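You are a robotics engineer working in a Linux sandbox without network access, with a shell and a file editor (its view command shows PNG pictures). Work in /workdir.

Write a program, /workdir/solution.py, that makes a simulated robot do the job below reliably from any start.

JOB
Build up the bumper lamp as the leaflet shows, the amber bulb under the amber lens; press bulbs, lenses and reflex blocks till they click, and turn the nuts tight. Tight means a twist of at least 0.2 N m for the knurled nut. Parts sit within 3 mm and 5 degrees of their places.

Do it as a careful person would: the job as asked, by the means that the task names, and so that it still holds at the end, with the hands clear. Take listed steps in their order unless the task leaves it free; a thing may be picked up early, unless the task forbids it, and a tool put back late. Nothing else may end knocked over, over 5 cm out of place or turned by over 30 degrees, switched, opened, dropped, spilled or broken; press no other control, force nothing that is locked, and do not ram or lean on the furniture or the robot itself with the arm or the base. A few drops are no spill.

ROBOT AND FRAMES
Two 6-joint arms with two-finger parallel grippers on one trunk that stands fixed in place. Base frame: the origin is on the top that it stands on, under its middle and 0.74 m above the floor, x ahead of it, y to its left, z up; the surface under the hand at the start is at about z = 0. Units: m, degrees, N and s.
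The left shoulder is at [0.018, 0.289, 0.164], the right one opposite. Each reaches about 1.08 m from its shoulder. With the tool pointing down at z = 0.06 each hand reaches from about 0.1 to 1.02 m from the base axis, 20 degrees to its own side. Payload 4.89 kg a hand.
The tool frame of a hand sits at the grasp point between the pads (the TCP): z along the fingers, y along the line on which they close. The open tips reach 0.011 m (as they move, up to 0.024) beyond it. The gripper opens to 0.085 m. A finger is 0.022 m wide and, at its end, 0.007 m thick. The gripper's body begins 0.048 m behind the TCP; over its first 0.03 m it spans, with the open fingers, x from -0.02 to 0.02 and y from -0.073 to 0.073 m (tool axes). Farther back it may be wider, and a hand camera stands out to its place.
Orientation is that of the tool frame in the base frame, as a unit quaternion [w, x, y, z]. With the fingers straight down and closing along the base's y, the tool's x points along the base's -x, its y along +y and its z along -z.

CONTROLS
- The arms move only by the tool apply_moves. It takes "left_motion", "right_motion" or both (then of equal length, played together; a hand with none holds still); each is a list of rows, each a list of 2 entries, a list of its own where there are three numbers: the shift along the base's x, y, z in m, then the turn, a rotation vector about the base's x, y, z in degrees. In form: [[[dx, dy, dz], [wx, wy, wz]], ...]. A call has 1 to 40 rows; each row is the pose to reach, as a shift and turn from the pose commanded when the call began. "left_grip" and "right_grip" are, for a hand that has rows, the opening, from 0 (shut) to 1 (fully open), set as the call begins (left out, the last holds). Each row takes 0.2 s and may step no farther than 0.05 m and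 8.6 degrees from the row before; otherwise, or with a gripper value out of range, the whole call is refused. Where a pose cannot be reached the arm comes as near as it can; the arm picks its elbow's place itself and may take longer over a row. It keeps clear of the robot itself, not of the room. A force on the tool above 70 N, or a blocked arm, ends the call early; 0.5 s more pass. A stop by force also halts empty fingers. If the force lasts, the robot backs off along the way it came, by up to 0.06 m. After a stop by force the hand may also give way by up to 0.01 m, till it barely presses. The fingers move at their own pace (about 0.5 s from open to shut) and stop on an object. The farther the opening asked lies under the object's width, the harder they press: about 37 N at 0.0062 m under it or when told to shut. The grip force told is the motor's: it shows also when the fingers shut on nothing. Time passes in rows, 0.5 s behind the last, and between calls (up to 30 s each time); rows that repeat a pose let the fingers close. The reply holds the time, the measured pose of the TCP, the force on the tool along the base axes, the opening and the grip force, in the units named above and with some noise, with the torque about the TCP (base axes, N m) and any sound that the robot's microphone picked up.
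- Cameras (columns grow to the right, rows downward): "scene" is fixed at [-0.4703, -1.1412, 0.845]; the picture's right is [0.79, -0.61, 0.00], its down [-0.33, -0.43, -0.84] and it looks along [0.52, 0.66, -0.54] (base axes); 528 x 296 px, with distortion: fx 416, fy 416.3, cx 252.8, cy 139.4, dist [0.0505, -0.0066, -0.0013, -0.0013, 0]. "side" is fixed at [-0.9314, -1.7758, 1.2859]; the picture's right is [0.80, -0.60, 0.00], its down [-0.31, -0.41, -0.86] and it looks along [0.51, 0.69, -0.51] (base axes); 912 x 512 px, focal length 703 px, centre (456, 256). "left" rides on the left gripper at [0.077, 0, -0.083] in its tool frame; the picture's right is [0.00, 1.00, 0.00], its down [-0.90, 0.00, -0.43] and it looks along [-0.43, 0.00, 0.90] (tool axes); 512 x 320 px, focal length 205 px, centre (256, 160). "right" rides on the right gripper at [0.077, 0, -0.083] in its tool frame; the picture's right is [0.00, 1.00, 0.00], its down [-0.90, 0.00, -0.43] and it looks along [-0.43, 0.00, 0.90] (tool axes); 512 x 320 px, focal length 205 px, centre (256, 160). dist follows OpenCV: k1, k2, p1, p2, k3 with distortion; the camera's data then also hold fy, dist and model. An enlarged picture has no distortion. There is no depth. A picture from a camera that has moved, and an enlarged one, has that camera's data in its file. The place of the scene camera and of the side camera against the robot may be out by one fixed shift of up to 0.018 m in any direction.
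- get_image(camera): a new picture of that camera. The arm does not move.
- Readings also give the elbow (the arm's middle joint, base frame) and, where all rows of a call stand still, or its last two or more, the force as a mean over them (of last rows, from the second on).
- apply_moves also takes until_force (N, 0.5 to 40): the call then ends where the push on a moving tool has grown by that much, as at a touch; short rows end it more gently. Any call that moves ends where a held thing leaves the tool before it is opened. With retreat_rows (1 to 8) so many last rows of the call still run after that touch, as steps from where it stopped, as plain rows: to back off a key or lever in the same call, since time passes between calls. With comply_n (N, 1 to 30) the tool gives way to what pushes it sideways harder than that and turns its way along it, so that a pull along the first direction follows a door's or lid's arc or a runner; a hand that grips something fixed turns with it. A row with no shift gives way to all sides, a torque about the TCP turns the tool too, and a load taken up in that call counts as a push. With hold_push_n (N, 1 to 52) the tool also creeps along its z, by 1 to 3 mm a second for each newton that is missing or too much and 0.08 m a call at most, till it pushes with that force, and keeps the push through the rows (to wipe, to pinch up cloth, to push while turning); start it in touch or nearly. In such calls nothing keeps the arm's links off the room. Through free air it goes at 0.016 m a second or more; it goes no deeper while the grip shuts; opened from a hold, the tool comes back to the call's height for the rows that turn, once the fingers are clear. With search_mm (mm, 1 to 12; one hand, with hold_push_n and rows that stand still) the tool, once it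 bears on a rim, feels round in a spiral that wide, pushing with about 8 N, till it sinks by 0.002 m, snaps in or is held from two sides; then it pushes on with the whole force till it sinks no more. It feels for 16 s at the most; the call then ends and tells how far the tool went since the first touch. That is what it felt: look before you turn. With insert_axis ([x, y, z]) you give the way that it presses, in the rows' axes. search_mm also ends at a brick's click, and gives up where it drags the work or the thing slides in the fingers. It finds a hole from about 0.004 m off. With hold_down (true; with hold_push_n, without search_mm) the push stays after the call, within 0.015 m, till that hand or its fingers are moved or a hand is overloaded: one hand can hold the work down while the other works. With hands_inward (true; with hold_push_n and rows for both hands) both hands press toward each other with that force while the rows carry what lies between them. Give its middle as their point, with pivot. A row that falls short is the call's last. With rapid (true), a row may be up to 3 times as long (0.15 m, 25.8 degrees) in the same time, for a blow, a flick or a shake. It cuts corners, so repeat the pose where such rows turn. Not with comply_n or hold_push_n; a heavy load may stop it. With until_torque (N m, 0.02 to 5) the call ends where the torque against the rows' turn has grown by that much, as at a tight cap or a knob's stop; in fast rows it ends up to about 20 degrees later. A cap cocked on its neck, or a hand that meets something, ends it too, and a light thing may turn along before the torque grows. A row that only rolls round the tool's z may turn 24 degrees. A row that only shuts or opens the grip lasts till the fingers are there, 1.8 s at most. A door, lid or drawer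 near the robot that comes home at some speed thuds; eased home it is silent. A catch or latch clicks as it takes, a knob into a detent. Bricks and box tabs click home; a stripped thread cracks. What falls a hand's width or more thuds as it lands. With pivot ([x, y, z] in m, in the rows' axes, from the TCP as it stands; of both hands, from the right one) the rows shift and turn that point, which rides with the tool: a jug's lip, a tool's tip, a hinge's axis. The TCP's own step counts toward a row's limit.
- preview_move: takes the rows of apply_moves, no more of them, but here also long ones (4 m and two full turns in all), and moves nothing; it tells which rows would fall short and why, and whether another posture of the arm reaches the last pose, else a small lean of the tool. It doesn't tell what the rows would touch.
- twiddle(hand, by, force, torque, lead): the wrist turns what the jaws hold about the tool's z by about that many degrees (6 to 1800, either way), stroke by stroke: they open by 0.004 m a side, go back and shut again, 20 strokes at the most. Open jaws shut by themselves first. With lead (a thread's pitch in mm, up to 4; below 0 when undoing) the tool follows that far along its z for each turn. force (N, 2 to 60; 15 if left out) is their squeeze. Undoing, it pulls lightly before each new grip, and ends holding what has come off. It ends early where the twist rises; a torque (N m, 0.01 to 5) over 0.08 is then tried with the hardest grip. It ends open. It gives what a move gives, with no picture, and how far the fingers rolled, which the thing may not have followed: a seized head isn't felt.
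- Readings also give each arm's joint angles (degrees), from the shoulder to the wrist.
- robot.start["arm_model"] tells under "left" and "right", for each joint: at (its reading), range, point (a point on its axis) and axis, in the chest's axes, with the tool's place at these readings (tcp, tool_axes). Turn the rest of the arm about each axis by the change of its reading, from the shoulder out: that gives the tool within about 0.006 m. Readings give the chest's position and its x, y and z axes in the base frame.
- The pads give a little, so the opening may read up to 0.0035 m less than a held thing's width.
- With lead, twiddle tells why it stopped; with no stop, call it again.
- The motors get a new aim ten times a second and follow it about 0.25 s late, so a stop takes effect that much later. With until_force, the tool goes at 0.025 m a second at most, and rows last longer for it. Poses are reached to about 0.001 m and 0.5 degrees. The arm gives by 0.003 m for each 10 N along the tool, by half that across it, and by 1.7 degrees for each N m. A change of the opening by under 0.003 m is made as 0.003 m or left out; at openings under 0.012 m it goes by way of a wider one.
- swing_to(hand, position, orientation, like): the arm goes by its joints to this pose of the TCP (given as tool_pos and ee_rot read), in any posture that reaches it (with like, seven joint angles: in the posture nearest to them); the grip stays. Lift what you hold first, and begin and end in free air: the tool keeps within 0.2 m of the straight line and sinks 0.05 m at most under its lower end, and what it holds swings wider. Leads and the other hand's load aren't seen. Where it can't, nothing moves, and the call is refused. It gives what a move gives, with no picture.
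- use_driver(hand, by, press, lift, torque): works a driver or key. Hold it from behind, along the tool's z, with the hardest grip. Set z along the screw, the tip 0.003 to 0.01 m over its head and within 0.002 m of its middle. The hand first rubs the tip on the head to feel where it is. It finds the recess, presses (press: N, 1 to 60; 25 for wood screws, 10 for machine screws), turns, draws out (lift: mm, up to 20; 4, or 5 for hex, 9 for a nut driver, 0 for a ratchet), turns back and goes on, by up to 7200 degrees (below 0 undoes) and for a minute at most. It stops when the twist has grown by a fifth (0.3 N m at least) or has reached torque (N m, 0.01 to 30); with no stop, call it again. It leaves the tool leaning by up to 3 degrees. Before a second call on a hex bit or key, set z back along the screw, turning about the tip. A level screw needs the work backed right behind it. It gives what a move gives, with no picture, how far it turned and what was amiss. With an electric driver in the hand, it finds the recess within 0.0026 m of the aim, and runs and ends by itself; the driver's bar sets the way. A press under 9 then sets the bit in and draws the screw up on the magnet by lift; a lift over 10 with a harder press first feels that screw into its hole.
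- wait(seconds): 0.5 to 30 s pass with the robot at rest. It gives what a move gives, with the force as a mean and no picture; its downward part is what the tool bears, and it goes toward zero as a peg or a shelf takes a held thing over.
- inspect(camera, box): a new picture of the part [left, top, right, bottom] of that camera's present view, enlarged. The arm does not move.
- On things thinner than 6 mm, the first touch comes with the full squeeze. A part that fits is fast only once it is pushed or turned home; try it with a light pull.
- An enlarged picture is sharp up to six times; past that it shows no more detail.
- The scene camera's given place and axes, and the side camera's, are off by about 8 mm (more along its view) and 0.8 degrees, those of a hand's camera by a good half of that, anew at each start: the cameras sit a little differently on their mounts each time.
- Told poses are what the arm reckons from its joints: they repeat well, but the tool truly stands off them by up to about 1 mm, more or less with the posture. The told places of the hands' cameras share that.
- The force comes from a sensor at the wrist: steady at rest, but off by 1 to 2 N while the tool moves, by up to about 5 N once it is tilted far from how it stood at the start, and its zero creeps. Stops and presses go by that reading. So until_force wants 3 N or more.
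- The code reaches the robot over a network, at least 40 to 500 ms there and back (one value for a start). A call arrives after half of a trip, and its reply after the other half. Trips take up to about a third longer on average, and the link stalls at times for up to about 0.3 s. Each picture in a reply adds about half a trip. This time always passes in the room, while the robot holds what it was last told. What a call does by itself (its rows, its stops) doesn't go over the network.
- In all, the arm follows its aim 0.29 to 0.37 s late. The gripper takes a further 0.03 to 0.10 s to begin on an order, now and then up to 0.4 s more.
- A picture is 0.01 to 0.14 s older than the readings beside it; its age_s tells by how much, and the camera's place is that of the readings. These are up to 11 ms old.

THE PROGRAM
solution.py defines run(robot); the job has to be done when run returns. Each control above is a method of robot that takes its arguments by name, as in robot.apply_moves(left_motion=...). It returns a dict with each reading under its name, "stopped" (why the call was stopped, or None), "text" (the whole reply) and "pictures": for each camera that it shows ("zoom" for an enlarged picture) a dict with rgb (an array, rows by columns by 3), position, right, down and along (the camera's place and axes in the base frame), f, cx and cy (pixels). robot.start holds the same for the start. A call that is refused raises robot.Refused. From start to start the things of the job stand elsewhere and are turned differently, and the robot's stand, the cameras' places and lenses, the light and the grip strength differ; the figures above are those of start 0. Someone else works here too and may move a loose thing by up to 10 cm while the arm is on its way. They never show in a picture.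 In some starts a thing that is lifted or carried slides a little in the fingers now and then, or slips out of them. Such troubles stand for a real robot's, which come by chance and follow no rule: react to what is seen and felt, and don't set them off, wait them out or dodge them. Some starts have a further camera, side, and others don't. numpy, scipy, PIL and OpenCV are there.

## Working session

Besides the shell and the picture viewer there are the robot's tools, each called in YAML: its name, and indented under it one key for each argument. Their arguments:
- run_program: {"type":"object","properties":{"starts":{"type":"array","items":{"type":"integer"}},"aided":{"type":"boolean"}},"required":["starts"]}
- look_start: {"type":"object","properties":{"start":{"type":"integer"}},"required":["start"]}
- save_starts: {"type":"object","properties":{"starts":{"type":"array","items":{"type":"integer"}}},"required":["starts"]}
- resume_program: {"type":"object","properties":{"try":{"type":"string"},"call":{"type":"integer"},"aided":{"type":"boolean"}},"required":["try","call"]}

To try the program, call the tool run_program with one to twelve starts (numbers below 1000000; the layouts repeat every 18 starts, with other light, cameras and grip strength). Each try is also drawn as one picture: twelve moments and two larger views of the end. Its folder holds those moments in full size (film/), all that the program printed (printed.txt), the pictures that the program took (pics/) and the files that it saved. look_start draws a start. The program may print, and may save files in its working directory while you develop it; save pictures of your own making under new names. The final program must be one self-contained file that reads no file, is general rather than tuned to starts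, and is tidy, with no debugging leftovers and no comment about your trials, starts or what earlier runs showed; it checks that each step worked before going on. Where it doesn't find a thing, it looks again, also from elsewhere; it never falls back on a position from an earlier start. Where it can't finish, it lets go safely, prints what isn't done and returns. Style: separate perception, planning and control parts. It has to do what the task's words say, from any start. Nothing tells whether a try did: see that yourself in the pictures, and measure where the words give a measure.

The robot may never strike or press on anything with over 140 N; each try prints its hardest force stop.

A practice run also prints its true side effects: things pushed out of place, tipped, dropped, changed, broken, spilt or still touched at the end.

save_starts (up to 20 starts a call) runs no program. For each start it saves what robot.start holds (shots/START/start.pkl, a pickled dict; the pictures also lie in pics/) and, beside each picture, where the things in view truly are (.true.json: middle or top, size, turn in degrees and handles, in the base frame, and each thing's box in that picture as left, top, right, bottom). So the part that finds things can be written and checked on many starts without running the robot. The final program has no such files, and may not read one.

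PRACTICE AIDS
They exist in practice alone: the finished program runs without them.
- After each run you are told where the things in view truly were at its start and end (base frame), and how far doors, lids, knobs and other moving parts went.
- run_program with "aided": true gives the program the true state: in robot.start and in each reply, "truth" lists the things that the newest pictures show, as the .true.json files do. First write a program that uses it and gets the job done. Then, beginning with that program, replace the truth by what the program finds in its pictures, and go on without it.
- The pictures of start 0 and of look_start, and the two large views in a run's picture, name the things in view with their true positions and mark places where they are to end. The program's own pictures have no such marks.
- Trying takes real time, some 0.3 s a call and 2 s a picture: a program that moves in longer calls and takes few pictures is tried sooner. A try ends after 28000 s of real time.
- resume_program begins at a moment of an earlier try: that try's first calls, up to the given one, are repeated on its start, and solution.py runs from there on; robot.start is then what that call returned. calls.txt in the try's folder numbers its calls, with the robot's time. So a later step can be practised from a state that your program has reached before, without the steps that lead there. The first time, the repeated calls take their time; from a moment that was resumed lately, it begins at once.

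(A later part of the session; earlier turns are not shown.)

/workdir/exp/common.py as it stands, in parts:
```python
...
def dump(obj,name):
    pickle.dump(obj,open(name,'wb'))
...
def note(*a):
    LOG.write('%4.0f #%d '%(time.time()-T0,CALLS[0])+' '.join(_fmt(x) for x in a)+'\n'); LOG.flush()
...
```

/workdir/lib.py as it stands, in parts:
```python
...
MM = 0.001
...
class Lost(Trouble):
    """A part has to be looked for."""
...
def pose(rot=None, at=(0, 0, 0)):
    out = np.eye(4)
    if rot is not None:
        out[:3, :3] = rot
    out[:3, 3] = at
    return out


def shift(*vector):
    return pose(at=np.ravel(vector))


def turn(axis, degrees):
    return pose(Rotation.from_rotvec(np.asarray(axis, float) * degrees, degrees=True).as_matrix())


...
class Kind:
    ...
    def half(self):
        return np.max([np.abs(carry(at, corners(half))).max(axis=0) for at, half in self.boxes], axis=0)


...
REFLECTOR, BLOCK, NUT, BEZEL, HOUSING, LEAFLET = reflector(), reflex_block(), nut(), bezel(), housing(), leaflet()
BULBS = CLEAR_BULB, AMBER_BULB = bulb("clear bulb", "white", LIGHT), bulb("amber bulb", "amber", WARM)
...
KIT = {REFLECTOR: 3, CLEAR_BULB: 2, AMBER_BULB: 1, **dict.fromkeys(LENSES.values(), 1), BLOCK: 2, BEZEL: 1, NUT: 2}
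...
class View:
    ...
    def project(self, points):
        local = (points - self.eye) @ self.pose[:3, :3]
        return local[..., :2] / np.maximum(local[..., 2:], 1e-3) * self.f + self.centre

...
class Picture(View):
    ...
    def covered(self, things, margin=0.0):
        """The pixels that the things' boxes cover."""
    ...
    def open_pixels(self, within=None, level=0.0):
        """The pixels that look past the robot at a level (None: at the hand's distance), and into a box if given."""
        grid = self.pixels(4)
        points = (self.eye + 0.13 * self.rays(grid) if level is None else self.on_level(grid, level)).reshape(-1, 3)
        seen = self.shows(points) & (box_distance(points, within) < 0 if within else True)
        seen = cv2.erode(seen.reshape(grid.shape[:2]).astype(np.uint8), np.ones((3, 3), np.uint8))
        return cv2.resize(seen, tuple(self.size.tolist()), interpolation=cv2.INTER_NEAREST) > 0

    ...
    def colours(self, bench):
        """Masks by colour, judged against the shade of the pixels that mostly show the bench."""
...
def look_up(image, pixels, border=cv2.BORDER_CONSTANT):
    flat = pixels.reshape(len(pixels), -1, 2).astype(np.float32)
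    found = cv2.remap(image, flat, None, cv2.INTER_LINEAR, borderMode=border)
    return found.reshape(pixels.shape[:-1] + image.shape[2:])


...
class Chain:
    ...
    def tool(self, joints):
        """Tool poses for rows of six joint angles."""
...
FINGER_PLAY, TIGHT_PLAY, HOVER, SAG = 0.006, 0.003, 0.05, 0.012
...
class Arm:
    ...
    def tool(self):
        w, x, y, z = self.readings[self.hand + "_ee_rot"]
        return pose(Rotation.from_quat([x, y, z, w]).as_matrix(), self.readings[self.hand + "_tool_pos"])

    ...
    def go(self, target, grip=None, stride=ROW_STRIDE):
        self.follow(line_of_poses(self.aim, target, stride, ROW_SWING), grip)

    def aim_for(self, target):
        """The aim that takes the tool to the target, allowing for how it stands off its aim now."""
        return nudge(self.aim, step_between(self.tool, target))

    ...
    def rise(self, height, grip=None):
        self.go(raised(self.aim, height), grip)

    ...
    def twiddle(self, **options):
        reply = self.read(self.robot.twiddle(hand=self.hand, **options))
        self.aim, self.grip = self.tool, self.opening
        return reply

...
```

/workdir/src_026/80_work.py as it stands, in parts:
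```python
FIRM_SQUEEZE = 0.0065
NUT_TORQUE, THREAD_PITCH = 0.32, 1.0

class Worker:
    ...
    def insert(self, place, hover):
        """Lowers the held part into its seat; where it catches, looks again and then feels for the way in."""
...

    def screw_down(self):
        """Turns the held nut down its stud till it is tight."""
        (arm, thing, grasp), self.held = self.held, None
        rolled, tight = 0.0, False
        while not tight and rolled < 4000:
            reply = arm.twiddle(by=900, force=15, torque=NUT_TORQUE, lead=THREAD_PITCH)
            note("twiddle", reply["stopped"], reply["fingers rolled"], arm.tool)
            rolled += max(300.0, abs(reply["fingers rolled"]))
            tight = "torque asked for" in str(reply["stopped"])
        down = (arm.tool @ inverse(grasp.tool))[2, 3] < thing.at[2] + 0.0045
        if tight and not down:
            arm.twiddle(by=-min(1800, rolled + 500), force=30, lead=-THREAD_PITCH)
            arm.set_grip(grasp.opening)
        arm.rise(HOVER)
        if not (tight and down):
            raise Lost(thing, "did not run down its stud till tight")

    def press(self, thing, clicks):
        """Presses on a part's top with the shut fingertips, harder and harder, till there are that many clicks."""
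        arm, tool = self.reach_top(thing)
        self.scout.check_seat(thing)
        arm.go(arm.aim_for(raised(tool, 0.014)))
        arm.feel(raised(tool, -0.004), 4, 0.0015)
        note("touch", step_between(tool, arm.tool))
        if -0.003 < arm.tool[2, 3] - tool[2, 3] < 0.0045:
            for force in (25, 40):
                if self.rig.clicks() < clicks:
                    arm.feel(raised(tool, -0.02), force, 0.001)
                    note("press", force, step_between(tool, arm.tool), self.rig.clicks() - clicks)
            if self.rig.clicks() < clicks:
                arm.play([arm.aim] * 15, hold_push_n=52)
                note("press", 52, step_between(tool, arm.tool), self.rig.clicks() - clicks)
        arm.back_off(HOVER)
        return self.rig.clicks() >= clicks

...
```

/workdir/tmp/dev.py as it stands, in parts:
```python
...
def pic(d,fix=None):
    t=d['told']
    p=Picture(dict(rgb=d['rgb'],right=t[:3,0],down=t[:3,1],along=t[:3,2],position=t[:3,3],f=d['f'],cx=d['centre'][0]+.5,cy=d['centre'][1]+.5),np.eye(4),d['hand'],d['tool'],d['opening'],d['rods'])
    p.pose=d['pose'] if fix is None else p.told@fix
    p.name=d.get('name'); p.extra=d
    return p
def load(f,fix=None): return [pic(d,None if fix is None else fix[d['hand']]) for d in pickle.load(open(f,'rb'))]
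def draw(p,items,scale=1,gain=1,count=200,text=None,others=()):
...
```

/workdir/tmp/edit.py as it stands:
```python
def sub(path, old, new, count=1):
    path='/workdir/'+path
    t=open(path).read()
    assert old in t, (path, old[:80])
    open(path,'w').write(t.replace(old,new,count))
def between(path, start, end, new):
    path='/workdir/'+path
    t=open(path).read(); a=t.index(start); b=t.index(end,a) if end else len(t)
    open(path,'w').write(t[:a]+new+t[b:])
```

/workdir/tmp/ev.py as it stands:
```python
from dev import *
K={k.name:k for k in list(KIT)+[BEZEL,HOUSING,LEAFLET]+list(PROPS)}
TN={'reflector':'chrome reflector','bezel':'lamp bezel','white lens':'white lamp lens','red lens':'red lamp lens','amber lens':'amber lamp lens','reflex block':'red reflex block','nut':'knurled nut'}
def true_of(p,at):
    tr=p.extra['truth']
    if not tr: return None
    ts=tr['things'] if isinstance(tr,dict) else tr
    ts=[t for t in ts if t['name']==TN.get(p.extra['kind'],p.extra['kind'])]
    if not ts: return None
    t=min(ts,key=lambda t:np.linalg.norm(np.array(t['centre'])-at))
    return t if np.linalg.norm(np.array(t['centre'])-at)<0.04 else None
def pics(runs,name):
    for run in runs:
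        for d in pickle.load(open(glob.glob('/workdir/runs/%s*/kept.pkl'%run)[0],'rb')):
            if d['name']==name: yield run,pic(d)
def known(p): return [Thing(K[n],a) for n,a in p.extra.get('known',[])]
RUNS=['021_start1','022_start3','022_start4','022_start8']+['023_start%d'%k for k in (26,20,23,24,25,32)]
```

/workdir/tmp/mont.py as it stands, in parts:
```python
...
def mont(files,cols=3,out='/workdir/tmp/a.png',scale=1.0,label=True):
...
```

```bash
cd /workdir && grep -E "spot|fallen|changes|TROUBLE|=====" runs/026_start46/log.txt | cut -c1-150 | head -60; echo; awk '/===== nut/{f=1} f' runs/026_start33/log.txt | grep -v -E " down False|STATE" | cut -c1-230 | head -60
```

```text
 140 #53 spot [0.284 -0.412 0.012] (amber lens 0.7695 1 [281.1 -417.3 21.9 76.7 56.7 56.4])
 144 #54 spot [0.288 -0.544 0.012] (reflex block 0.827 1 [289.3 -545.1 12.8 0.1 0.2 0.4])
 151 #56 spot [0.104 -0.216 0.012] (red lens 0.8023 1 [104.6 -216.1 21.7 58.3 84.1 84.0])
 159 #57 spot [0.148 0.004 0.012] (clear bulb 0.9157 1 [141.9 12.0 10.0 103.0 -25.6 94.2])
 169 #59 spot [0.404 -0.532 0.012] (white lens 0.8086 1 [400.8 -527.2 21.8 87.2 26.5 26.6])
 172 #60 spot [0.516 -0.472 0.012] (nut 0.966 1 [515.9 -468.0 7.6 -0.0 -0.0 -1.5])
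 188 #64 spot [0.156 -0.532 0.012] (reflex block 0.8598 1 [153.5 -533.9 12.9 0.1 -0.2 90.0])
 190 #65 spot [0.224 -0.604 0.012] (nut 0.6456 1 [223.2 -602.6 7.5 0.0 -0.0 -0.6])
 195 #67 spot [0.2232 -0.6026 0.007496] (nut 0.9068 1 [222.9 -603.6 7.6 0.0 -0.0 0.0])
 207 #70 spot [0.068 0.16 0.012] (amber bulb 0.356 1 [61.3 164.0 10.1 -75.0 58.6 55.6])
 216 #72 spot [0.06131 0.164 0.0101] (amber bulb 0.3085 1 [61.8 163.8 10.1 -74.1 59.7 57.0])
 229 #75 spot [0.06131 0.164 0.0101] (amber bulb 0.3693 1 [61.4 164.1 10.1 -74.1 60.0 57.3])
 356 #75 fallen (amber bulb 0.329 1 [61.5 164.0 10.0 -73.7 59.1 57.0])
 370 #76 spot [0.212 0.104 0.012] (reflector 0.6958 1 [205.6 105.7 10.3 -0.0 0.1 152.4])
 377 #79 spot [0.176 0.352 0.012] (reflector 0.5672 1 [174.2 360.4 10.3 0.1 0.0 83.4])
 380 #81 spot [0.1742 0.3604 0.01034] (reflector 0.6663 1 [174.2 360.5 10.2 0.1 -0.0 83.6])
 384 #83 spot [0.42 0.076 0.012] (reflector 0.8248 1 [418.9 77.6 10.3 -0.2 -0.2 143.1])
 388 #84 spot [0.4 0.228 0.012] (clear bulb 0.9685 1 [398.0 224.9 10.0 -50.9 75.7 29.0])
 392 #86 spot [0.156 0.412 0.012] None
 395 #88 spot [0.144 0.384 0.012] (reflector 0 0.8875 [173.6 338.6 25.8 -64.2 72.4 64.2])
 404 #91 spot [0.072 -0.328 0.012] None
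 404 #91 ===== reflector -64
 426 #106 ===== reflector 0
 448 #121 ===== reflector 64
 497 #150 ===== clear bulb -64
 546 #177 ===== clear bulb 0
 592 #201 ===== amber bulb 64
 626 #225 spot [0.064 0.164 0.012] (amber bulb 0.3877 1 [61.3 164.4 10.1 -70.2 65.2 59.6])
 631 #227 spot [0.06128 0.1644 0.01014] (nut 0.2131 1 [59.8 172.1 7.5 -0.0 0.0 0.3])
 639 #230 spot [0.06128 0.1644 0.01014] (nut 0.2428 1 [59.5 169.4 7.5 0.0 -0.0 0.2])
 746 #230 fallen (amber bulb 0.2293 1 [61.8 164.2 10.0 -73.3 59.0 57.2])
 762 #232 spot [0.064 -0.328 0.012] None
 767 #235 spot [0.152 0.424 0.012] None
 773 #239 spot [0.152 -0.508 0.012] None
 806 #260 spot [0.064 0.164 0.012] (amber bulb 0.4631 1 [61.8 164.2 10.1 -77.0 54.2 54.0])
 812 #262 spot [0.06179 0.1642 0.01005] (nut 0.2007 1 [59.5 171.9 7.5 -0.0 0.0 -0.2])
 818 #265 spot [0.06179 0.1642 0.01005] (nut 0.2437 1 [59.5 169.7 7.5 -0.0 -0.0 -0.5])
 919 #265 fallen (amber bulb 0.2243 1 [61.6 164.2 9.9 -73.5 59.2 57.2])
 936 #269 spot [0.064 -0.332 0.012] None
 937 #271 spot [0.12 -0.352 0.012] None
 940 #273 spot [0.4 -0.036 0.012] None
 950 #280 changes ()
 951 #281 spot [0.2504 -0.08557 0.04848] None
 952 #283 spot [0.2504 -0.08557 0.04848] None
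 954 #285 spot [0.2504 -0.08557 0.04848] None
 982 #285 fallen (amber bulb 0 0.7463 [262.7 -102.7 36.1 51.4 -82.2 -38.5])
1006 #300 changes ()

 940 #489 ===== nut -150
 951 #489 leg nut (right False 12.18 0.006 [0.0 0.0 20.0 46.6 -173.9 -0.0] [200.0 40.0 7.5 0.0 -0.0 121.2])
 958 #491 refit nut 0.9277 1 [0.6 0.5 0.3 0.0 0.0 0.8]
 961 #494 shut 0.0248 0.0255
 966 #495 leg nut (right False 11.5 0.006 [-0.0 -0.0 20.0 46.6 -173.9 -0.0] [200.0 40.0 7.5 -0.0 -0.0 122.0])
 974 #497 in hand 0.9739 0.6208 [0.3 0.6 4.1 -0.0 -0.0 0.0]
 978 #500 set down True [0.3 -0.3 1.2 0.2 0.5 0.0]
 980 #502 leg nut (left True 1.95 0.006 [0.0 0.0 20.0 46.6 -173.9 -0.0] [250.8 -400.1 56.3 -0.2 0.1 -120.0])
 991 #508 refit nut 0.9114 1 [0.8 0.9 0.3 0.0 -0.0 -1.0]
 994 #511 shut 0.0248 0.0255
 995 #512 leg nut (left True 1.207 0.006 [0.0 0.0 20.0 46.6 -173.9 -0.0] [250.8 -400.1 56.3 -0.2 0.1 -120.0])
1000 #514 in hand 0.8384 0.5792 [0.8 0.3 -0.5 -0.0 -0.0 0.0]
1003 #517 pushed [0.2 0.1 7.6 0.1 -0.1 0.1] [-0.7 0.5 0.5]
1005 #518 pushed [-0.0 0.3 7.3 0.1 -0.2 0.1] [-0.3 0.6 0.9]
1007 #520 in hand 0.7706 0.5875 [-0.5 0.4 -0.5 -0.0 -0.0 0.0]
1011 #523 pushed [-0.1 0.3 1.0 0.1 0.1 0.1] [0.2 0.8 1]
1050 #524 twiddle None 900 [249.9 -400.3 75.2 -127.5 -126.8 -0.2]
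1086 #525 twiddle None 900 [250.3 -400.8 74.6 -127.1 -126.2 0.2]
1110 #526 twiddle the twist at the wrist rose to the torque asked for 358 [250.2 -400.1 74.5 -47.1 -172.9 0.7]
1165 #529 TROUBLE the nut did not run down its stud till tight
1181 #539 changes ([0.248 -0.4 0.06703] [0.328 -0.108 0.02359] [0.372 -0.112 0.02359] [0.348 -0.196 0.01359] [0.328 -0.312 0.0236] [0.104 -0.668 0.012] [0.464 -0.58 0.012] [0.368 -0.316 0.0236] [0.348 -0.256 0.01359])
1183 #541 spot [0.248 -0.4 0.06703] None
1187 #544 spot [0.248 -0.4 0.06703] None
1191 #547 spot [0.248 -0.4 0.06703] None
1203 #547 fallen (nut 0.3952 1 [249.6 -400.5 50.9 4.5 1.2 53.5])
1212 #549 spot [0.328 -0.108 0.02359] None
1214 #551 spot [0.328 -0.108 0.02359] None
1218 #554 spot [0.328 -0.108 0.02359] None
1228 #554 fallen (nut 0 0.8625 [324.4 -106.5 12.4 58.9 57.8 -75.3])
1232 #555 spot [0.372 -0.112 0.02359] None
1235 #557 spot [0.372 -0.112 0.02359] None
1237 #559 spot [0.372 -0.112 0.02359] None
1245 #559 fallen None
1267 #574 changes ([0.248 -0.4 0.06703] [0.328 -0.108 0.02359] [0.368 -0.112 0.02359] [0.348 -0.26 0.01359] [0.348 -0.192 0.01359] [0.328 -0.308 0.0236] [0.368 -0.308 0.0236] [0.336 -0.016 0.012] [0.348 -0.144 0.01359] [0.464 -0.5
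1291 #597 spot [0.068 -0.328 0.012] None
1293 #599 spot [0.144 -0.376 0.012] None
1319 #620 spot [0.104 -0.34 0.012] None
1321 #622 spot [0.064 -0.328 0.012] None
1323 #624 spot [0.144 -0.384 0.012] None
1328 #624 leg nut (right False 13.06 0.006 [4.1 -7.1 22.4 -81.0 -140.4 -14.3] [200.0 40.0 7.5 0.0 -0.0 0.0])
1332 #626 refit nut 0.03451 1 [2.0 -8.4 -0.1 -0.0 -0.0 -10.4]
1332 #626 TROUBLE the nut is not where it was
1335 #629 spot [0.128 -0.684 0.012] (nut 0.9363 1 [131.6 -684.6 7.6 0.0 -0.0 -0.1])
1335 #629 ADD nut [131.6 -684.6 7.6 0.0 -0.0 -0.1] [4.918e-06 0.0001241 1] (knurled nut [-0.4048 -0.6005 -0.4361] 105 0)
1341 #635 changes ([0.248 -0.4 0.06703] [0.348 -0.224 0.01359] [0.328 -0.108 0.02359] [0.364 -0.108 0.02359] [0.324 -0.304 0.0236])
1342 #636 spot [0.248 -0.4 0.06703] None
1343 #638 spot [0.248 -0.4 0.06703] None
1345 #640 spot [0.248 -0.4 0.06703] None
1357 #640 fallen (nut 0.3515 1 [249.0 -400.6 51.3 -49.6 172.1 -1.0])
1364 #642 spot [0.348 -0.224 0.01359] None
1366 #644 spot [0.348 -0.224 0.01359] None
1370 #647 spot [0.348 -0.224 0.01359] None
1380 #647 fallen None
1385 #649 spot [0.328 -0.108 0.02359] None
1387 #651 spot [0.328 -0.108 0.02359] None
1391 #654 spot [0.328 -0.108 0.02359] None
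1401 #654 fallen None
1408 #656 spot [0.09351 -0.638 0.012] None
1413 #659 spot [0.09351 -0.638 0.012] None
1415 #661 spot [0.09351 -0.638 0.012] None
```

```bash
cd /workdir && awk '/^#52[3-9] /{p=1} /^#530 /{p=0} p' runs/026_start33/replies.txt | sed -E 's/\| right_tool_pos.*right_elbow: [^|]*//; s/left_joint angles[^|]*\| left_elbow[^|]*//' | cut -c1-900; echo; for r in runs/02[356]_start*; do echo $r; grep -E "twiddle|pushed" $r/log.txt | awk '/twiddle/{if(last)print last; last=""; print; next}{last=$0}' | awk '{printf "%s ", $0; if(/torque/) print ""}' | sed -E 's/the twist at the wrist rose to the torque asked for/TIGHT/; s/ +[0-9]+ #[0-9]+ twiddle//g; s/\[[-0-9.]+ [-0-9.]+ ([-0-9.]+) [^]]*\]/z=\1/g' | cut -c1-200; done
```

```text
#523 apply_moves {'left_motion': 14, 'until_force': 5}
   time_s: 1180.9 | left_tool_pos: [0.2501, -0.4001, 0.0764] | left_ee_rot: [-0.003, 0.707, 0.708, -0.001] | left_force: [0.2, 0.8, 1.0] | left_ft_torque: [0.0, 0.0, -0.01] | left_opening: 0.0248 | left_finger_force: 23.6 | | left joints allow a turn about the tool's z of: [150.0, -120.0] | chest position: [0.0, -0.0002, 0.1639] | chest axes: [[1.0, 0.0, 0.0], [0.0, 1.0, 0.0], [0.0, 0.0, 1.0]] | stopped in row 14 (left hand): the force on the tool changed by as much as was asked; the commanded pose now lies on the row's line, as far along as the tool got
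#524 twiddle {'hand': 'left', 'by': 900, 'force': 15, 'torque': 0.32, 'lead': 1.0}
   time_s: 1243.8 | left_tool_pos: [0.2499, -0.4003, 0.0752] | left_ee_rot: [-0.002, 0.709, 0.705, 0.001] | left_force: [-0.1, 0.7, 0.7] | left_mean force: [-0.06, 0.59, 0.7] | left_ft_torque: [-0.12, 0.0, -0.04] | left_opening: 0.038 | left_finger_force: 0.1 | | chest position: [0.0, -0.0002, 0.1639] | chest axes: [[1.0, 0.0, 0.0], [0.0, 1.0, 0.0], [0.0, 0.0, 1.0]] | fingers rolled: 900.0 | strokes: 7
#525 twiddle {'hand': 'left', 'by': 900, 'force': 15, 'torque': 0.32, 'lead': 1.0}
   time_s: 1304.4 | left_tool_pos: [0.2503, -0.4008, 0.0746] | left_ee_rot: [-0.008, 0.71, 0.705, -0.001] | left_force: [0.2, 0.4, 0.2] | left_mean force: [0.26, 0.34, 0.4] | left_ft_torque: [-0.07, 0.02, -0.04] | left_opening: 0.038 | left_finger_force: 0.0 | | chest position: [0.0, -0.0002, 0.1639] | chest axes: [[1.0, 0.0, 0.0], [0.0, 1.0, 0.0], [0.0, 0.0, 1.0]] | fingers rolled: 900.0 | strokes: 7
#526 twiddle {'hand': 'left', 'by': 900, 'force': 15, 'torque': 0.32, 'lead': 1.0}
   time_s: 1340.3 | left_tool_pos: [0.2502, -0.4001, 0.0745] | left_ee_rot: [-0.007, 0.263, 0.965, -0.004] | left_force: [-0.2, 0.5, 0.4] | left_mean force: [-0.16, 0.45, 0.44] | left_ft_torque: [-0.07, -0.06, -0.03] | left_opening: 0.0376 | left_finger_force: 0.1 | | chest position: [0.0, -0.0002, 0.1639] | chest axes: [[1.0, 0.0, 0.0], [0.0, 1.0, 0.0], [0.0, 0.0, 1.0]] | fingers rolled: 358.0 | strokes: 5 | stopped: the twist at the wrist rose to the torque asked for
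#527 twiddle {'hand': 'left', 'by': -1800, 'force': 30, 'lead': -1.0}
   time_s: 1414.3 | left_tool_pos: [0.2501, -0.3998, 0.0765] | left_ee_rot: [-0.003, -0.158, 0.987, -0.009] | left_force: [-0.2, 0.6, 0.3] | left_mean force: [-0.22, 0.44, 0.39] | left_ft_torque: [-0.09, -0.04, -0.04] | left_opening: 0.0389 | left_finger_force: 0.0 | | chest position: [0.0, -0.0002, 0.1639] | chest axes: [[1.0, 0.0, 0.0], [0.0, 1.0, 0.0], [0.0, 0.0, 1.0]] | fingers rolled: -768.0 | strokes: 7
#528 apply_moves {'left_motion': 1, 'left_grip': 0.4411764705882352}
   time_s: 1415.2 | left_tool_pos: [0.25, -0.3997, 0.0765] | left_ee_rot: [-0.003, -0.158, 0.987, -0.009] | left_force: [-0.1, 0.5, 0.4] | left_mean force: [-0.24, 0.44, 0.39] | left_ft_torque: [-0.08, 0.0, -0.04] | left_opening: 0.0389 | left_finger_force: 0.2 | | left joints allow a turn about the tool's z of: [260.0, -90.0] | chest position: [0.0, -0.0002, 0.1639] | chest axes: [[1.0, 0.0, 0.0], [0.0, 1.0, 0.0], [0.0, 0.0, 1.0]]
#529 apply_moves {'left_motion': 2}
   time_s: 1416.3 | left_tool_pos: [0.2503, -0.3999, 0.1269] | left_ee_rot: [-0.003, -0.158, 0.987, -0.01] | left_force: [-0.1, 0.4, 0.3] | left_ft_torque: [-0.09, -0.01, -0.03] | left_opening: 0.0389 | left_finger_force: 0.1 | | left joints allow a turn about the tool's z of: [260.0, -20.0] | chest position: [0.0, -0.0002, 0.1639] | chest axes: [[1.0, 0.0, 0.0], [0.0, 1.0, 0.0], [0.0, 0.0, 1.0]]

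runs/023_start20
 968 #467 pushed z=0.2 [-1.2 -0.5 -1.5] None 900 z=73.0 None 900 z=70.1 TIGHT 355 z=69.2 
1158 #499 pushed z=-0.0 [-1 -2 0.4] None 900 z=74.4 None 900 z=73.1 TIGHT 374 z=72.3 
runs/023_start23
 948 #471 pushed z=0.2 [1.2 2.1 -1.1] None 900 z=73.3 None 900 z=71.8 TIGHT 360 z=70.9 
1099 #502 pushed z=-0.7 [0.1 -0.6 0.9] None 900 z=73.0 None 900 z=70.6 TIGHT 371 z=69.3 
runs/023_start24
1843 #776 pushed z=-0.5 [1.2 0.5 0.8] None 900 z=72.6 None 900 z=70.5 TIGHT 316 z=68.5 
2001 #793 pushed z=0.6 [-0.2 0 -0.6] None 450 z=75.5 None 420 z=74.3 None 420 z=72.2 None 420 z=70.4 None 420 z=68.5 TIGHT 42 z=68.4 
runs/023_start25
 906 #435 pushed z=-0.1 [0.6 0.2 -0.4] None 900 z=73.6 None 900 z=69.8 TIGHT 372 z=68.9 
1053 #454 pushed z=-0.1 [1.4 -0.1 0.3] None 900 z=73.6 None 900 z=70.1 TIGHT 327 z=69.0 
runs/023_start26
1021 #481 pushed z=0.6 [0.4 0.3 1.4] None 900 z=72.1 None 900 z=69.9 TIGHT 383 z=68.4 
1217 #513 pushed z=-0.4 [-0.5 0.1 -0.6] None 900 z=73.5 None 900 z=69.9 TIGHT 381 z=67.9 
runs/023_start32
1631 #694 pushed z=-0.2 [-0.5 1.1 2.4] None 900 z=73.4 None 900 z=70.7 TIGHT 347 z=69.3 
1788 #712 pushed z=-0.6 [0.3 -0.7 0.7] None 900 z=73.6 None 900 z=70.4 TIGHT 334 z=68.7 
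runs/025_start18
 871 #448 pushed z=-0.1 [-2.3 0.5 3] None 900 z=73.5 None 900 z=70.8 TIGHT 354 z=70.5 
1094 #483 pushed z=-0.6 [-1.2 -2.5 2.5] None 900 z=72.6 None 900 z=70.3 TIGHT 371 z=68.8 
runs/025_start27
 938 #460 pushed z=1.4 [0.9 0.4 1.2] None 900 z=74.9 None 900 z=72.8 TIGHT 334 z=71.7 
1131 #480 pushed z=-0.4 [-3.1 0.1 0] None 900 z=71.8 None 900 z=68.8 TIGHT 327 z=66.9 
runs/025_start28
runs/025_start29
runs/025_start30
 974 #452 pushed z=0.0 [-1.3 -0.1 -0.2] None 900 z=72.2 None 900 z=69.9 TIGHT 430 z=68.0 
1159 #468 pushed z=-0.1 [0.5 -0.3 0.4] None 900 z=75.0 None 900 z=72.3 TIGHT 307 z=71.1 
runs/025_start49
1259 #522 pushed z=0.6 [-0.2 0.2 -0.1] None 900 z=73.6 None 900 z=70.7 TIGHT 380 z=69.2 
1412 #537 pushed z=-0.1 [-0.9 -0.6 0.4] None 900 z=73.8 None 900 z=70.9 TIGHT 371 z=69.8 
runs/026_start33
1011 #523 pushed z=1.0 [0.2 0.8 1] None 900 z=75.2 None 900 z=74.6 TIGHT 358 z=74.5 
runs/026_start34
 966 #423 pushed z=0.4 [0.5 0.6 -0.2] None 900 z=73.5 None 900 z=70.3 TIGHT 353 z=69.0 
1074 #440 pushed z=-0.6 [0 0.1 -0.4] None 900 z=73.4 None 900 z=71.0 TIGHT 381 z=70.3 
runs/026_start35
 907 #446 pushed z=-0.4 [0.4 0 0.4] None 900 z=72.6 None 900 z=71.4 TIGHT 399 z=70.9 
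1028 #465 pushed z=-0.8 [-1.1 -0.4 1.4] None 900 z=73.5 None 900 z=70.9 TIGHT 335 z=70.0 
runs/026_start42
1024 #500 pushed z=0.3 [-1.8 0.5 0.9] None 900 z=73.7 None 900 z=70.4 TIGHT 334 z=69.2 
1149 #518 pushed z=0.8 [-0.3 -0.8 0.3] None 430 z=73.4 None 420 z=71.3 None 420 z=69.6 None 420 z=68.6 None 420 z=67.6 TIGHT 64 z=67.5 
runs/026_start46
runs/026_start47
 880 #442 pushed z=0.6 [1.2 -0.3 1.2] None 440 z=74.7 None 420 z=73.4 None 420 z=72.3 None 420 z=71.8 None 420 z=70.3 TIGHT 37 z=69.9 
1104 #473 pushed z=-0.3 [0.5 -0.1 1.3] None 900 z=73.6 None 900 z=70.1 TIGHT 380 z=68.4 
```

```bash
cd /workdir/tmp && cat > t29.py <<'E'
from ev import *
ims=[]
for run,calls,kind in (('026_start46',(70,72,75),AMBER_BULB),('026_start33',(541,544,547),NUT)):
  for run,p in pics([run],'spot'):
    if p.extra['call'] not in calls: continue
    kn=known(p); free=p.open_pixels()&~p.covered(kn)
    ims.append(draw(p,[],text=str(p.extra['call'])))
    at=np.array([.0613,.164,.01]) if kind is AMBER_BULB else np.array([.25,-.4,.051])
    c=p.project(at).astype(int); 
    col=p.colours(free&p.open_pixels((shift(.3,0,0),np.array([.4,.8,.1]))))
    print(p.extra['call'],p.rgb[c[1],c[0]],p.rgb[c[1]-8,c[0]+8],p.rgb[30,30],p.rgb[300,480])
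    im=np.dstack([col['red'],col['amber'],col['brass']]).astype(np.uint8)*255; ims.append(im)
mont(ims,4)
E
python3 t29.py
```

```text
70 [253 182  41] [253 165  35] [188 182 176] [204 196 191]
72 [244 170  67] [231 164 122] [180 176 167] [178 176 168]
75 [241 168  56] [255 186  80] [167 164 157] [190 186 178]
541 [48 46 39] [139 110  38] [ 91  97 100] [154 162 166]
544 [83 66 22] [77 62 15] [152 161 164] [ 99 103 109]
547 [99 77 22] [106  82  33] [191 190 193] [152 157 162]
```

View /workdir/tmp/a.png

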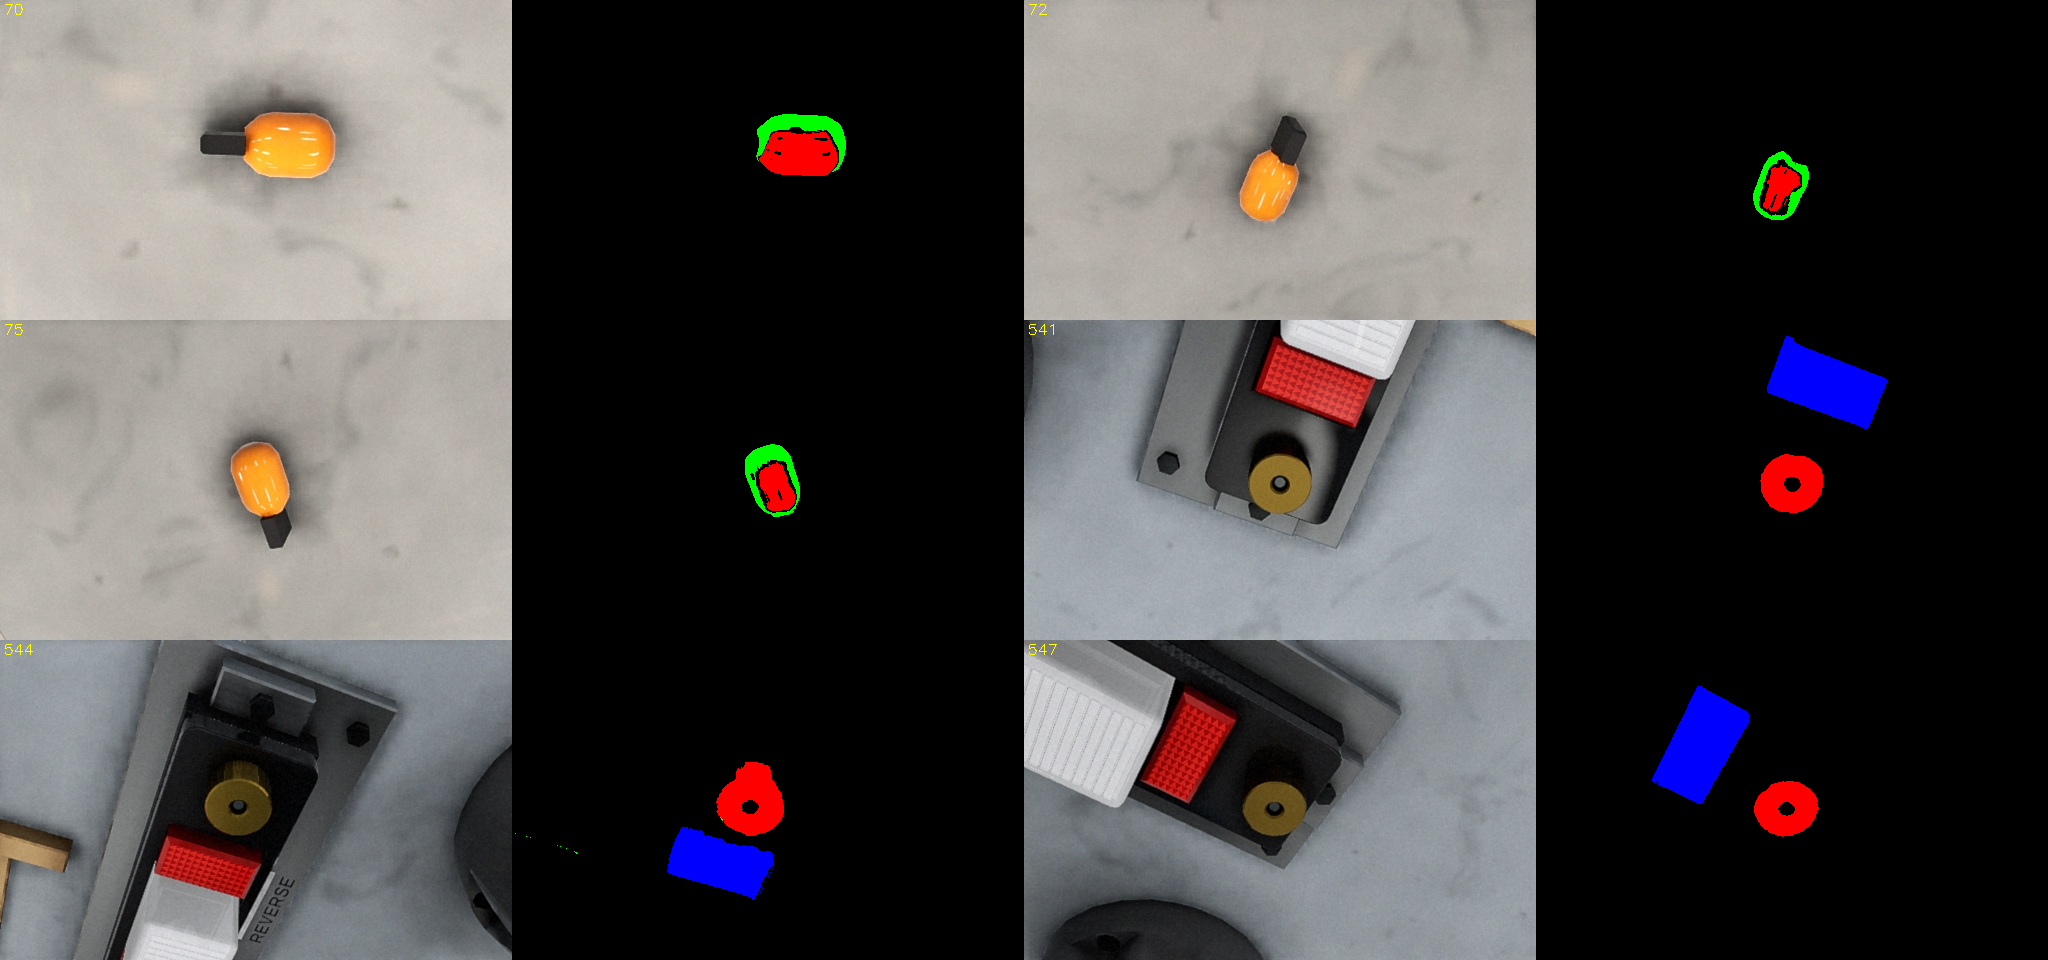

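```bash
cd /workdir && python3 - <<'E'
import sys; sys.path.insert(0,'tmp')
from edit import *
between('src/80_work.py','    def screw_down(self):','    def press(self','''    def screw_down(self):
        """Turns the held nut down its stud till it is tight. If it binds before it is down, it is begun anew."""
        (arm, thing, _), self.held = self.held, None
        start, turns = arm.tool[:3, 3], 0.0
        for _ in range(14):
            reply = arm.twiddle(by=900, force=15, torque=NUT_TORQUE, lead=THREAD_PITCH)
            note("twiddle", reply["stopped"], reply["fingers rolled"], arm.tool)
            turns += abs(reply["fingers rolled"]) / 360
            if "torque asked for" in str(reply["stopped"]):
                if turns > THREAD_TURNS - 2:
                    return arm.rise(HOVER)
                arm.twiddle(by=-360 * turns - 90, force=30, lead=-THREAD_PITCH)
                turns = 0.0
            if turns > 2 * THREAD_TURNS:
                break
            arm.go(arm.aim_for(pose(arm.tool[:3, :3], start - min(turns, THREAD_TURNS) * THREAD_PITCH * MM * Z)))
        arm.rise(HOVER)
        raise Lost(thing, "did not run down its stud till tight")

''')
sub('src/80_work.py','NUT_TORQUE, THREAD_PITCH = 0.32, 1.0','NUT_TORQUE, THREAD_PITCH, THREAD_TURNS = 0.32, 1.0, 6')
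E
cd tmp; cat > t30.py <<'E'
from ev import *
import collections,os
runs=[os.path.basename(r) for r in sorted(glob.glob('/workdir/runs/02[3568]_start*'))]
INV={v:k for k,v in TN.items()}
data=[]
for run,p in pics(runs,'spot'):
    tr=p.extra['truth']; ts=tr['things'] if isinstance(tr,dict) else tr
    ts=[t for t in ts if INV.get(t['name'],t['name']) in K and K[INV.get(t['name'],t['name'])] in KIT and np.linalg.norm(np.array(t['centre'])-p.extra['spot'])<0.025 and t['centre'][2]<0.025]
    if not ts: continue
    kind=K[INV.get(ts[0]['name'],ts[0]['name'])]
    if kind is BEZEL or kind is REFLECTOR: continue
    kn=known(p)
    if any(np.linalg.norm(k.at-ts[0]['centre'])<.01 for k in kn): continue
    H=[k for k in kn if k.kind is HOUSING][0]; bench=(H.pose@shift(0,-0.075,0),np.array([0.79,0.385,0.1]))
    free=p.open_pixels()&~p.covered(kn); mask=free&p.open_pixels(bench)
    c=np.array(ts[0]['centre'])
    if kind in BULBS: c=c+0.004*turn(Z,ts[0]['yaw'])[:3,0]*0
    pts=c+np.random.default_rng(0).uniform(-.65,.65,(200,3))*kind.half.min()
    data.append((run,p.extra['call'],kind.name,p.extra,mask,pts))
pickle.dump(data,open('col.pkl','wb')); print(len(data))
E
python3 t30.py; cat > t31.py <<'E'
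from ev import *
import collections
g=collections.defaultdict(list)
for run,call,name,d,mask,pts in pickle.load(open('col.pkl','rb')):
    p=pic(d); col=p.colours(mask); px=p.project(pts)
    sh={c:look_up(col[c].astype(np.float32),px).mean() for c in ('red','amber','brass','white','odd')}
    bench=np.median(p.smooth[mask],axis=0); rel=np.median(look_up(p.smooth,px),axis=0)
    h=cv2.cvtColor((rel/bench)[None,None].astype(np.float32),cv2.COLOR_RGB2HSV)[0,0]
    own=K[name].colour
    g[name].append((sh[own],max((v,c) for c,v in sh.items() if c not in(own,'odd')),run,call,bench.round(),rel.round(),h))
for k,v in g.items():
    v.sort(key=lambda x:x[0]); H=np.array([x[-1] for x in v]); H[:,0]=(H[:,0]+180)%360-180
    print(k,len(v),'hsv min',H.min(0),'max',H.max(0),'worst other',max(x[1] for x in v),'bench max',max(x[4].max() for x in v))
    for x in v[:4]: print('    %.2f'%x[0],*x[2:])
E
python3 t31.py
```

```text
220
white lens 24 hsv min [-1.86  0.03  1.36] max [23.08  0.07  1.54] worst other (np.float32(0.0), 'red') bench max 187.0
    0.92 026_start47 60 [121. 137. 152.] [178. 192. 208.] [19.23  0.07  1.47]
    1.00 023_start20 54 [145. 151. 155.] [220. 219. 220.] [17.95  0.06  1.52]
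    1.00 023_start32 56 [144. 147. 144.] [202. 198. 193.] [11.68  0.04  1.4 ]
    1.00 026_start42 56 [170. 174. 171.] [231. 230. 223.] [10.61  0.04  1.36]
red lens 18 hsv min [-0.11  0.84  1.13] max [0.33 0.87 1.25] worst other (np.float32(0.0), 'white') bench max 184.0
    0.93 023_start26 55 [146. 143. 145.] [169.  23.  23.] [0.14 0.86 1.16]
    0.95 026_start47 53 [136. 142. 148.] [169.  24.  25.] [0.03 0.87 1.25]
    0.97 025_start49 59 [136. 130. 131.] [168.  24.  24.] [0.16 0.85 1.24]
    0.98 026_start46 56 [184. 174. 168.] [212.  33.  31.] [0.33 0.84 1.15]
nut 41 hsv min [37.94  0.67  0.31] max [41.85  0.82  0.99] worst other (np.float32(0.0), 'white') bench max 188.0
    0.55 026_start47 61 [131. 148. 164.] [41. 34.  9.] [39.81  0.82  0.31]
    0.55 026_start46 65 [178. 179. 178.] [57. 40. 12.] [38.01  0.8   0.32]
    0.56 025_start28 76 [171. 178. 179.] [91. 71. 27.] [38.66  0.72  0.53]
    0.56 023_start26 76 [139. 148. 153.] [51. 39. 11.] [38.94  0.8   0.37]
amber lens 18 hsv min [24.42  0.83  1.24] max [30.1   0.87  1.53] worst other (np.float32(0.0103125), 'white') bench max 185.0
    0.90 023_start23 60 [144. 141. 142.] [211. 109.  32.] [26.58  0.85  1.46]
    0.92 023_start25 59 [137. 128. 131.] [207. 109.  32.] [28.89  0.84  1.51]
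    0.94 026_start46 53 [181. 166. 160.] [245. 124.  36.] [27.57  0.83  1.35]
    0.95 025_start28 53 [129. 131. 137.] [198. 114.  35.] [28.68  0.83  1.53]
reflex block 40 hsv min [-0.6   0.58  0.74] max [1.87 0.95 1.46] worst other (np.float32(0.009375), 'white') bench max 210.0
    0.89 025_start49 56 [150. 155. 155.] [205.  90.  89.] [0.52 0.58 1.37]
    0.89 026_start35 61 [139. 142. 144.] [165.  26.  23.] [1.39 0.86 1.19]
    0.92 023_start24 65 [138. 138. 136.] [174.  49.  47.] [0.83 0.73 1.26]
    0.95 023_start25 71 [166. 173. 173.] [206.  32.  27.] [1.53 0.87 1.24]
clear bulb 47 hsv min [-16.61   0.02   1.18] max [21.98  0.1   1.53] worst other (np.float32(0.0), 'red') bench max 192.0
    0.47 025_start18 63 [142. 151. 155.] [168. 173. 177.] [11.57  0.03  1.18]
    0.49 023_start24 84 [146. 150. 147.] [176. 176. 174.] [350.95   0.02   1.21]
    0.50 025_start28 79 [154. 160. 160.] [186. 190. 188.] [15.49  0.03  1.21]
    0.56 026_start46 57 [189. 185. 179.] [235. 225. 218.] [358.31   0.02   1.24]
amber bulb 32 hsv min [27.02  0.77  1.27] max [42.81  0.87  2.03] worst other (np.float32(0.8578418), 'brass') bench max 198.0
    0.02 026_start46 265 [198. 192. 184.] [253. 191.  53.] [42.81  0.77  1.28]
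    0.02 026_start46 230 [196. 190. 182.] [253. 190.  54.] [42.31  0.77  1.29]
    0.06 026_start46 75 [177. 172. 165.] [253. 171.  46.] [37.27  0.8   1.43]
    0.16 026_start46 262 [193. 187. 179.] [253. 181.  48.] [40.34  0.8   1.31]
```

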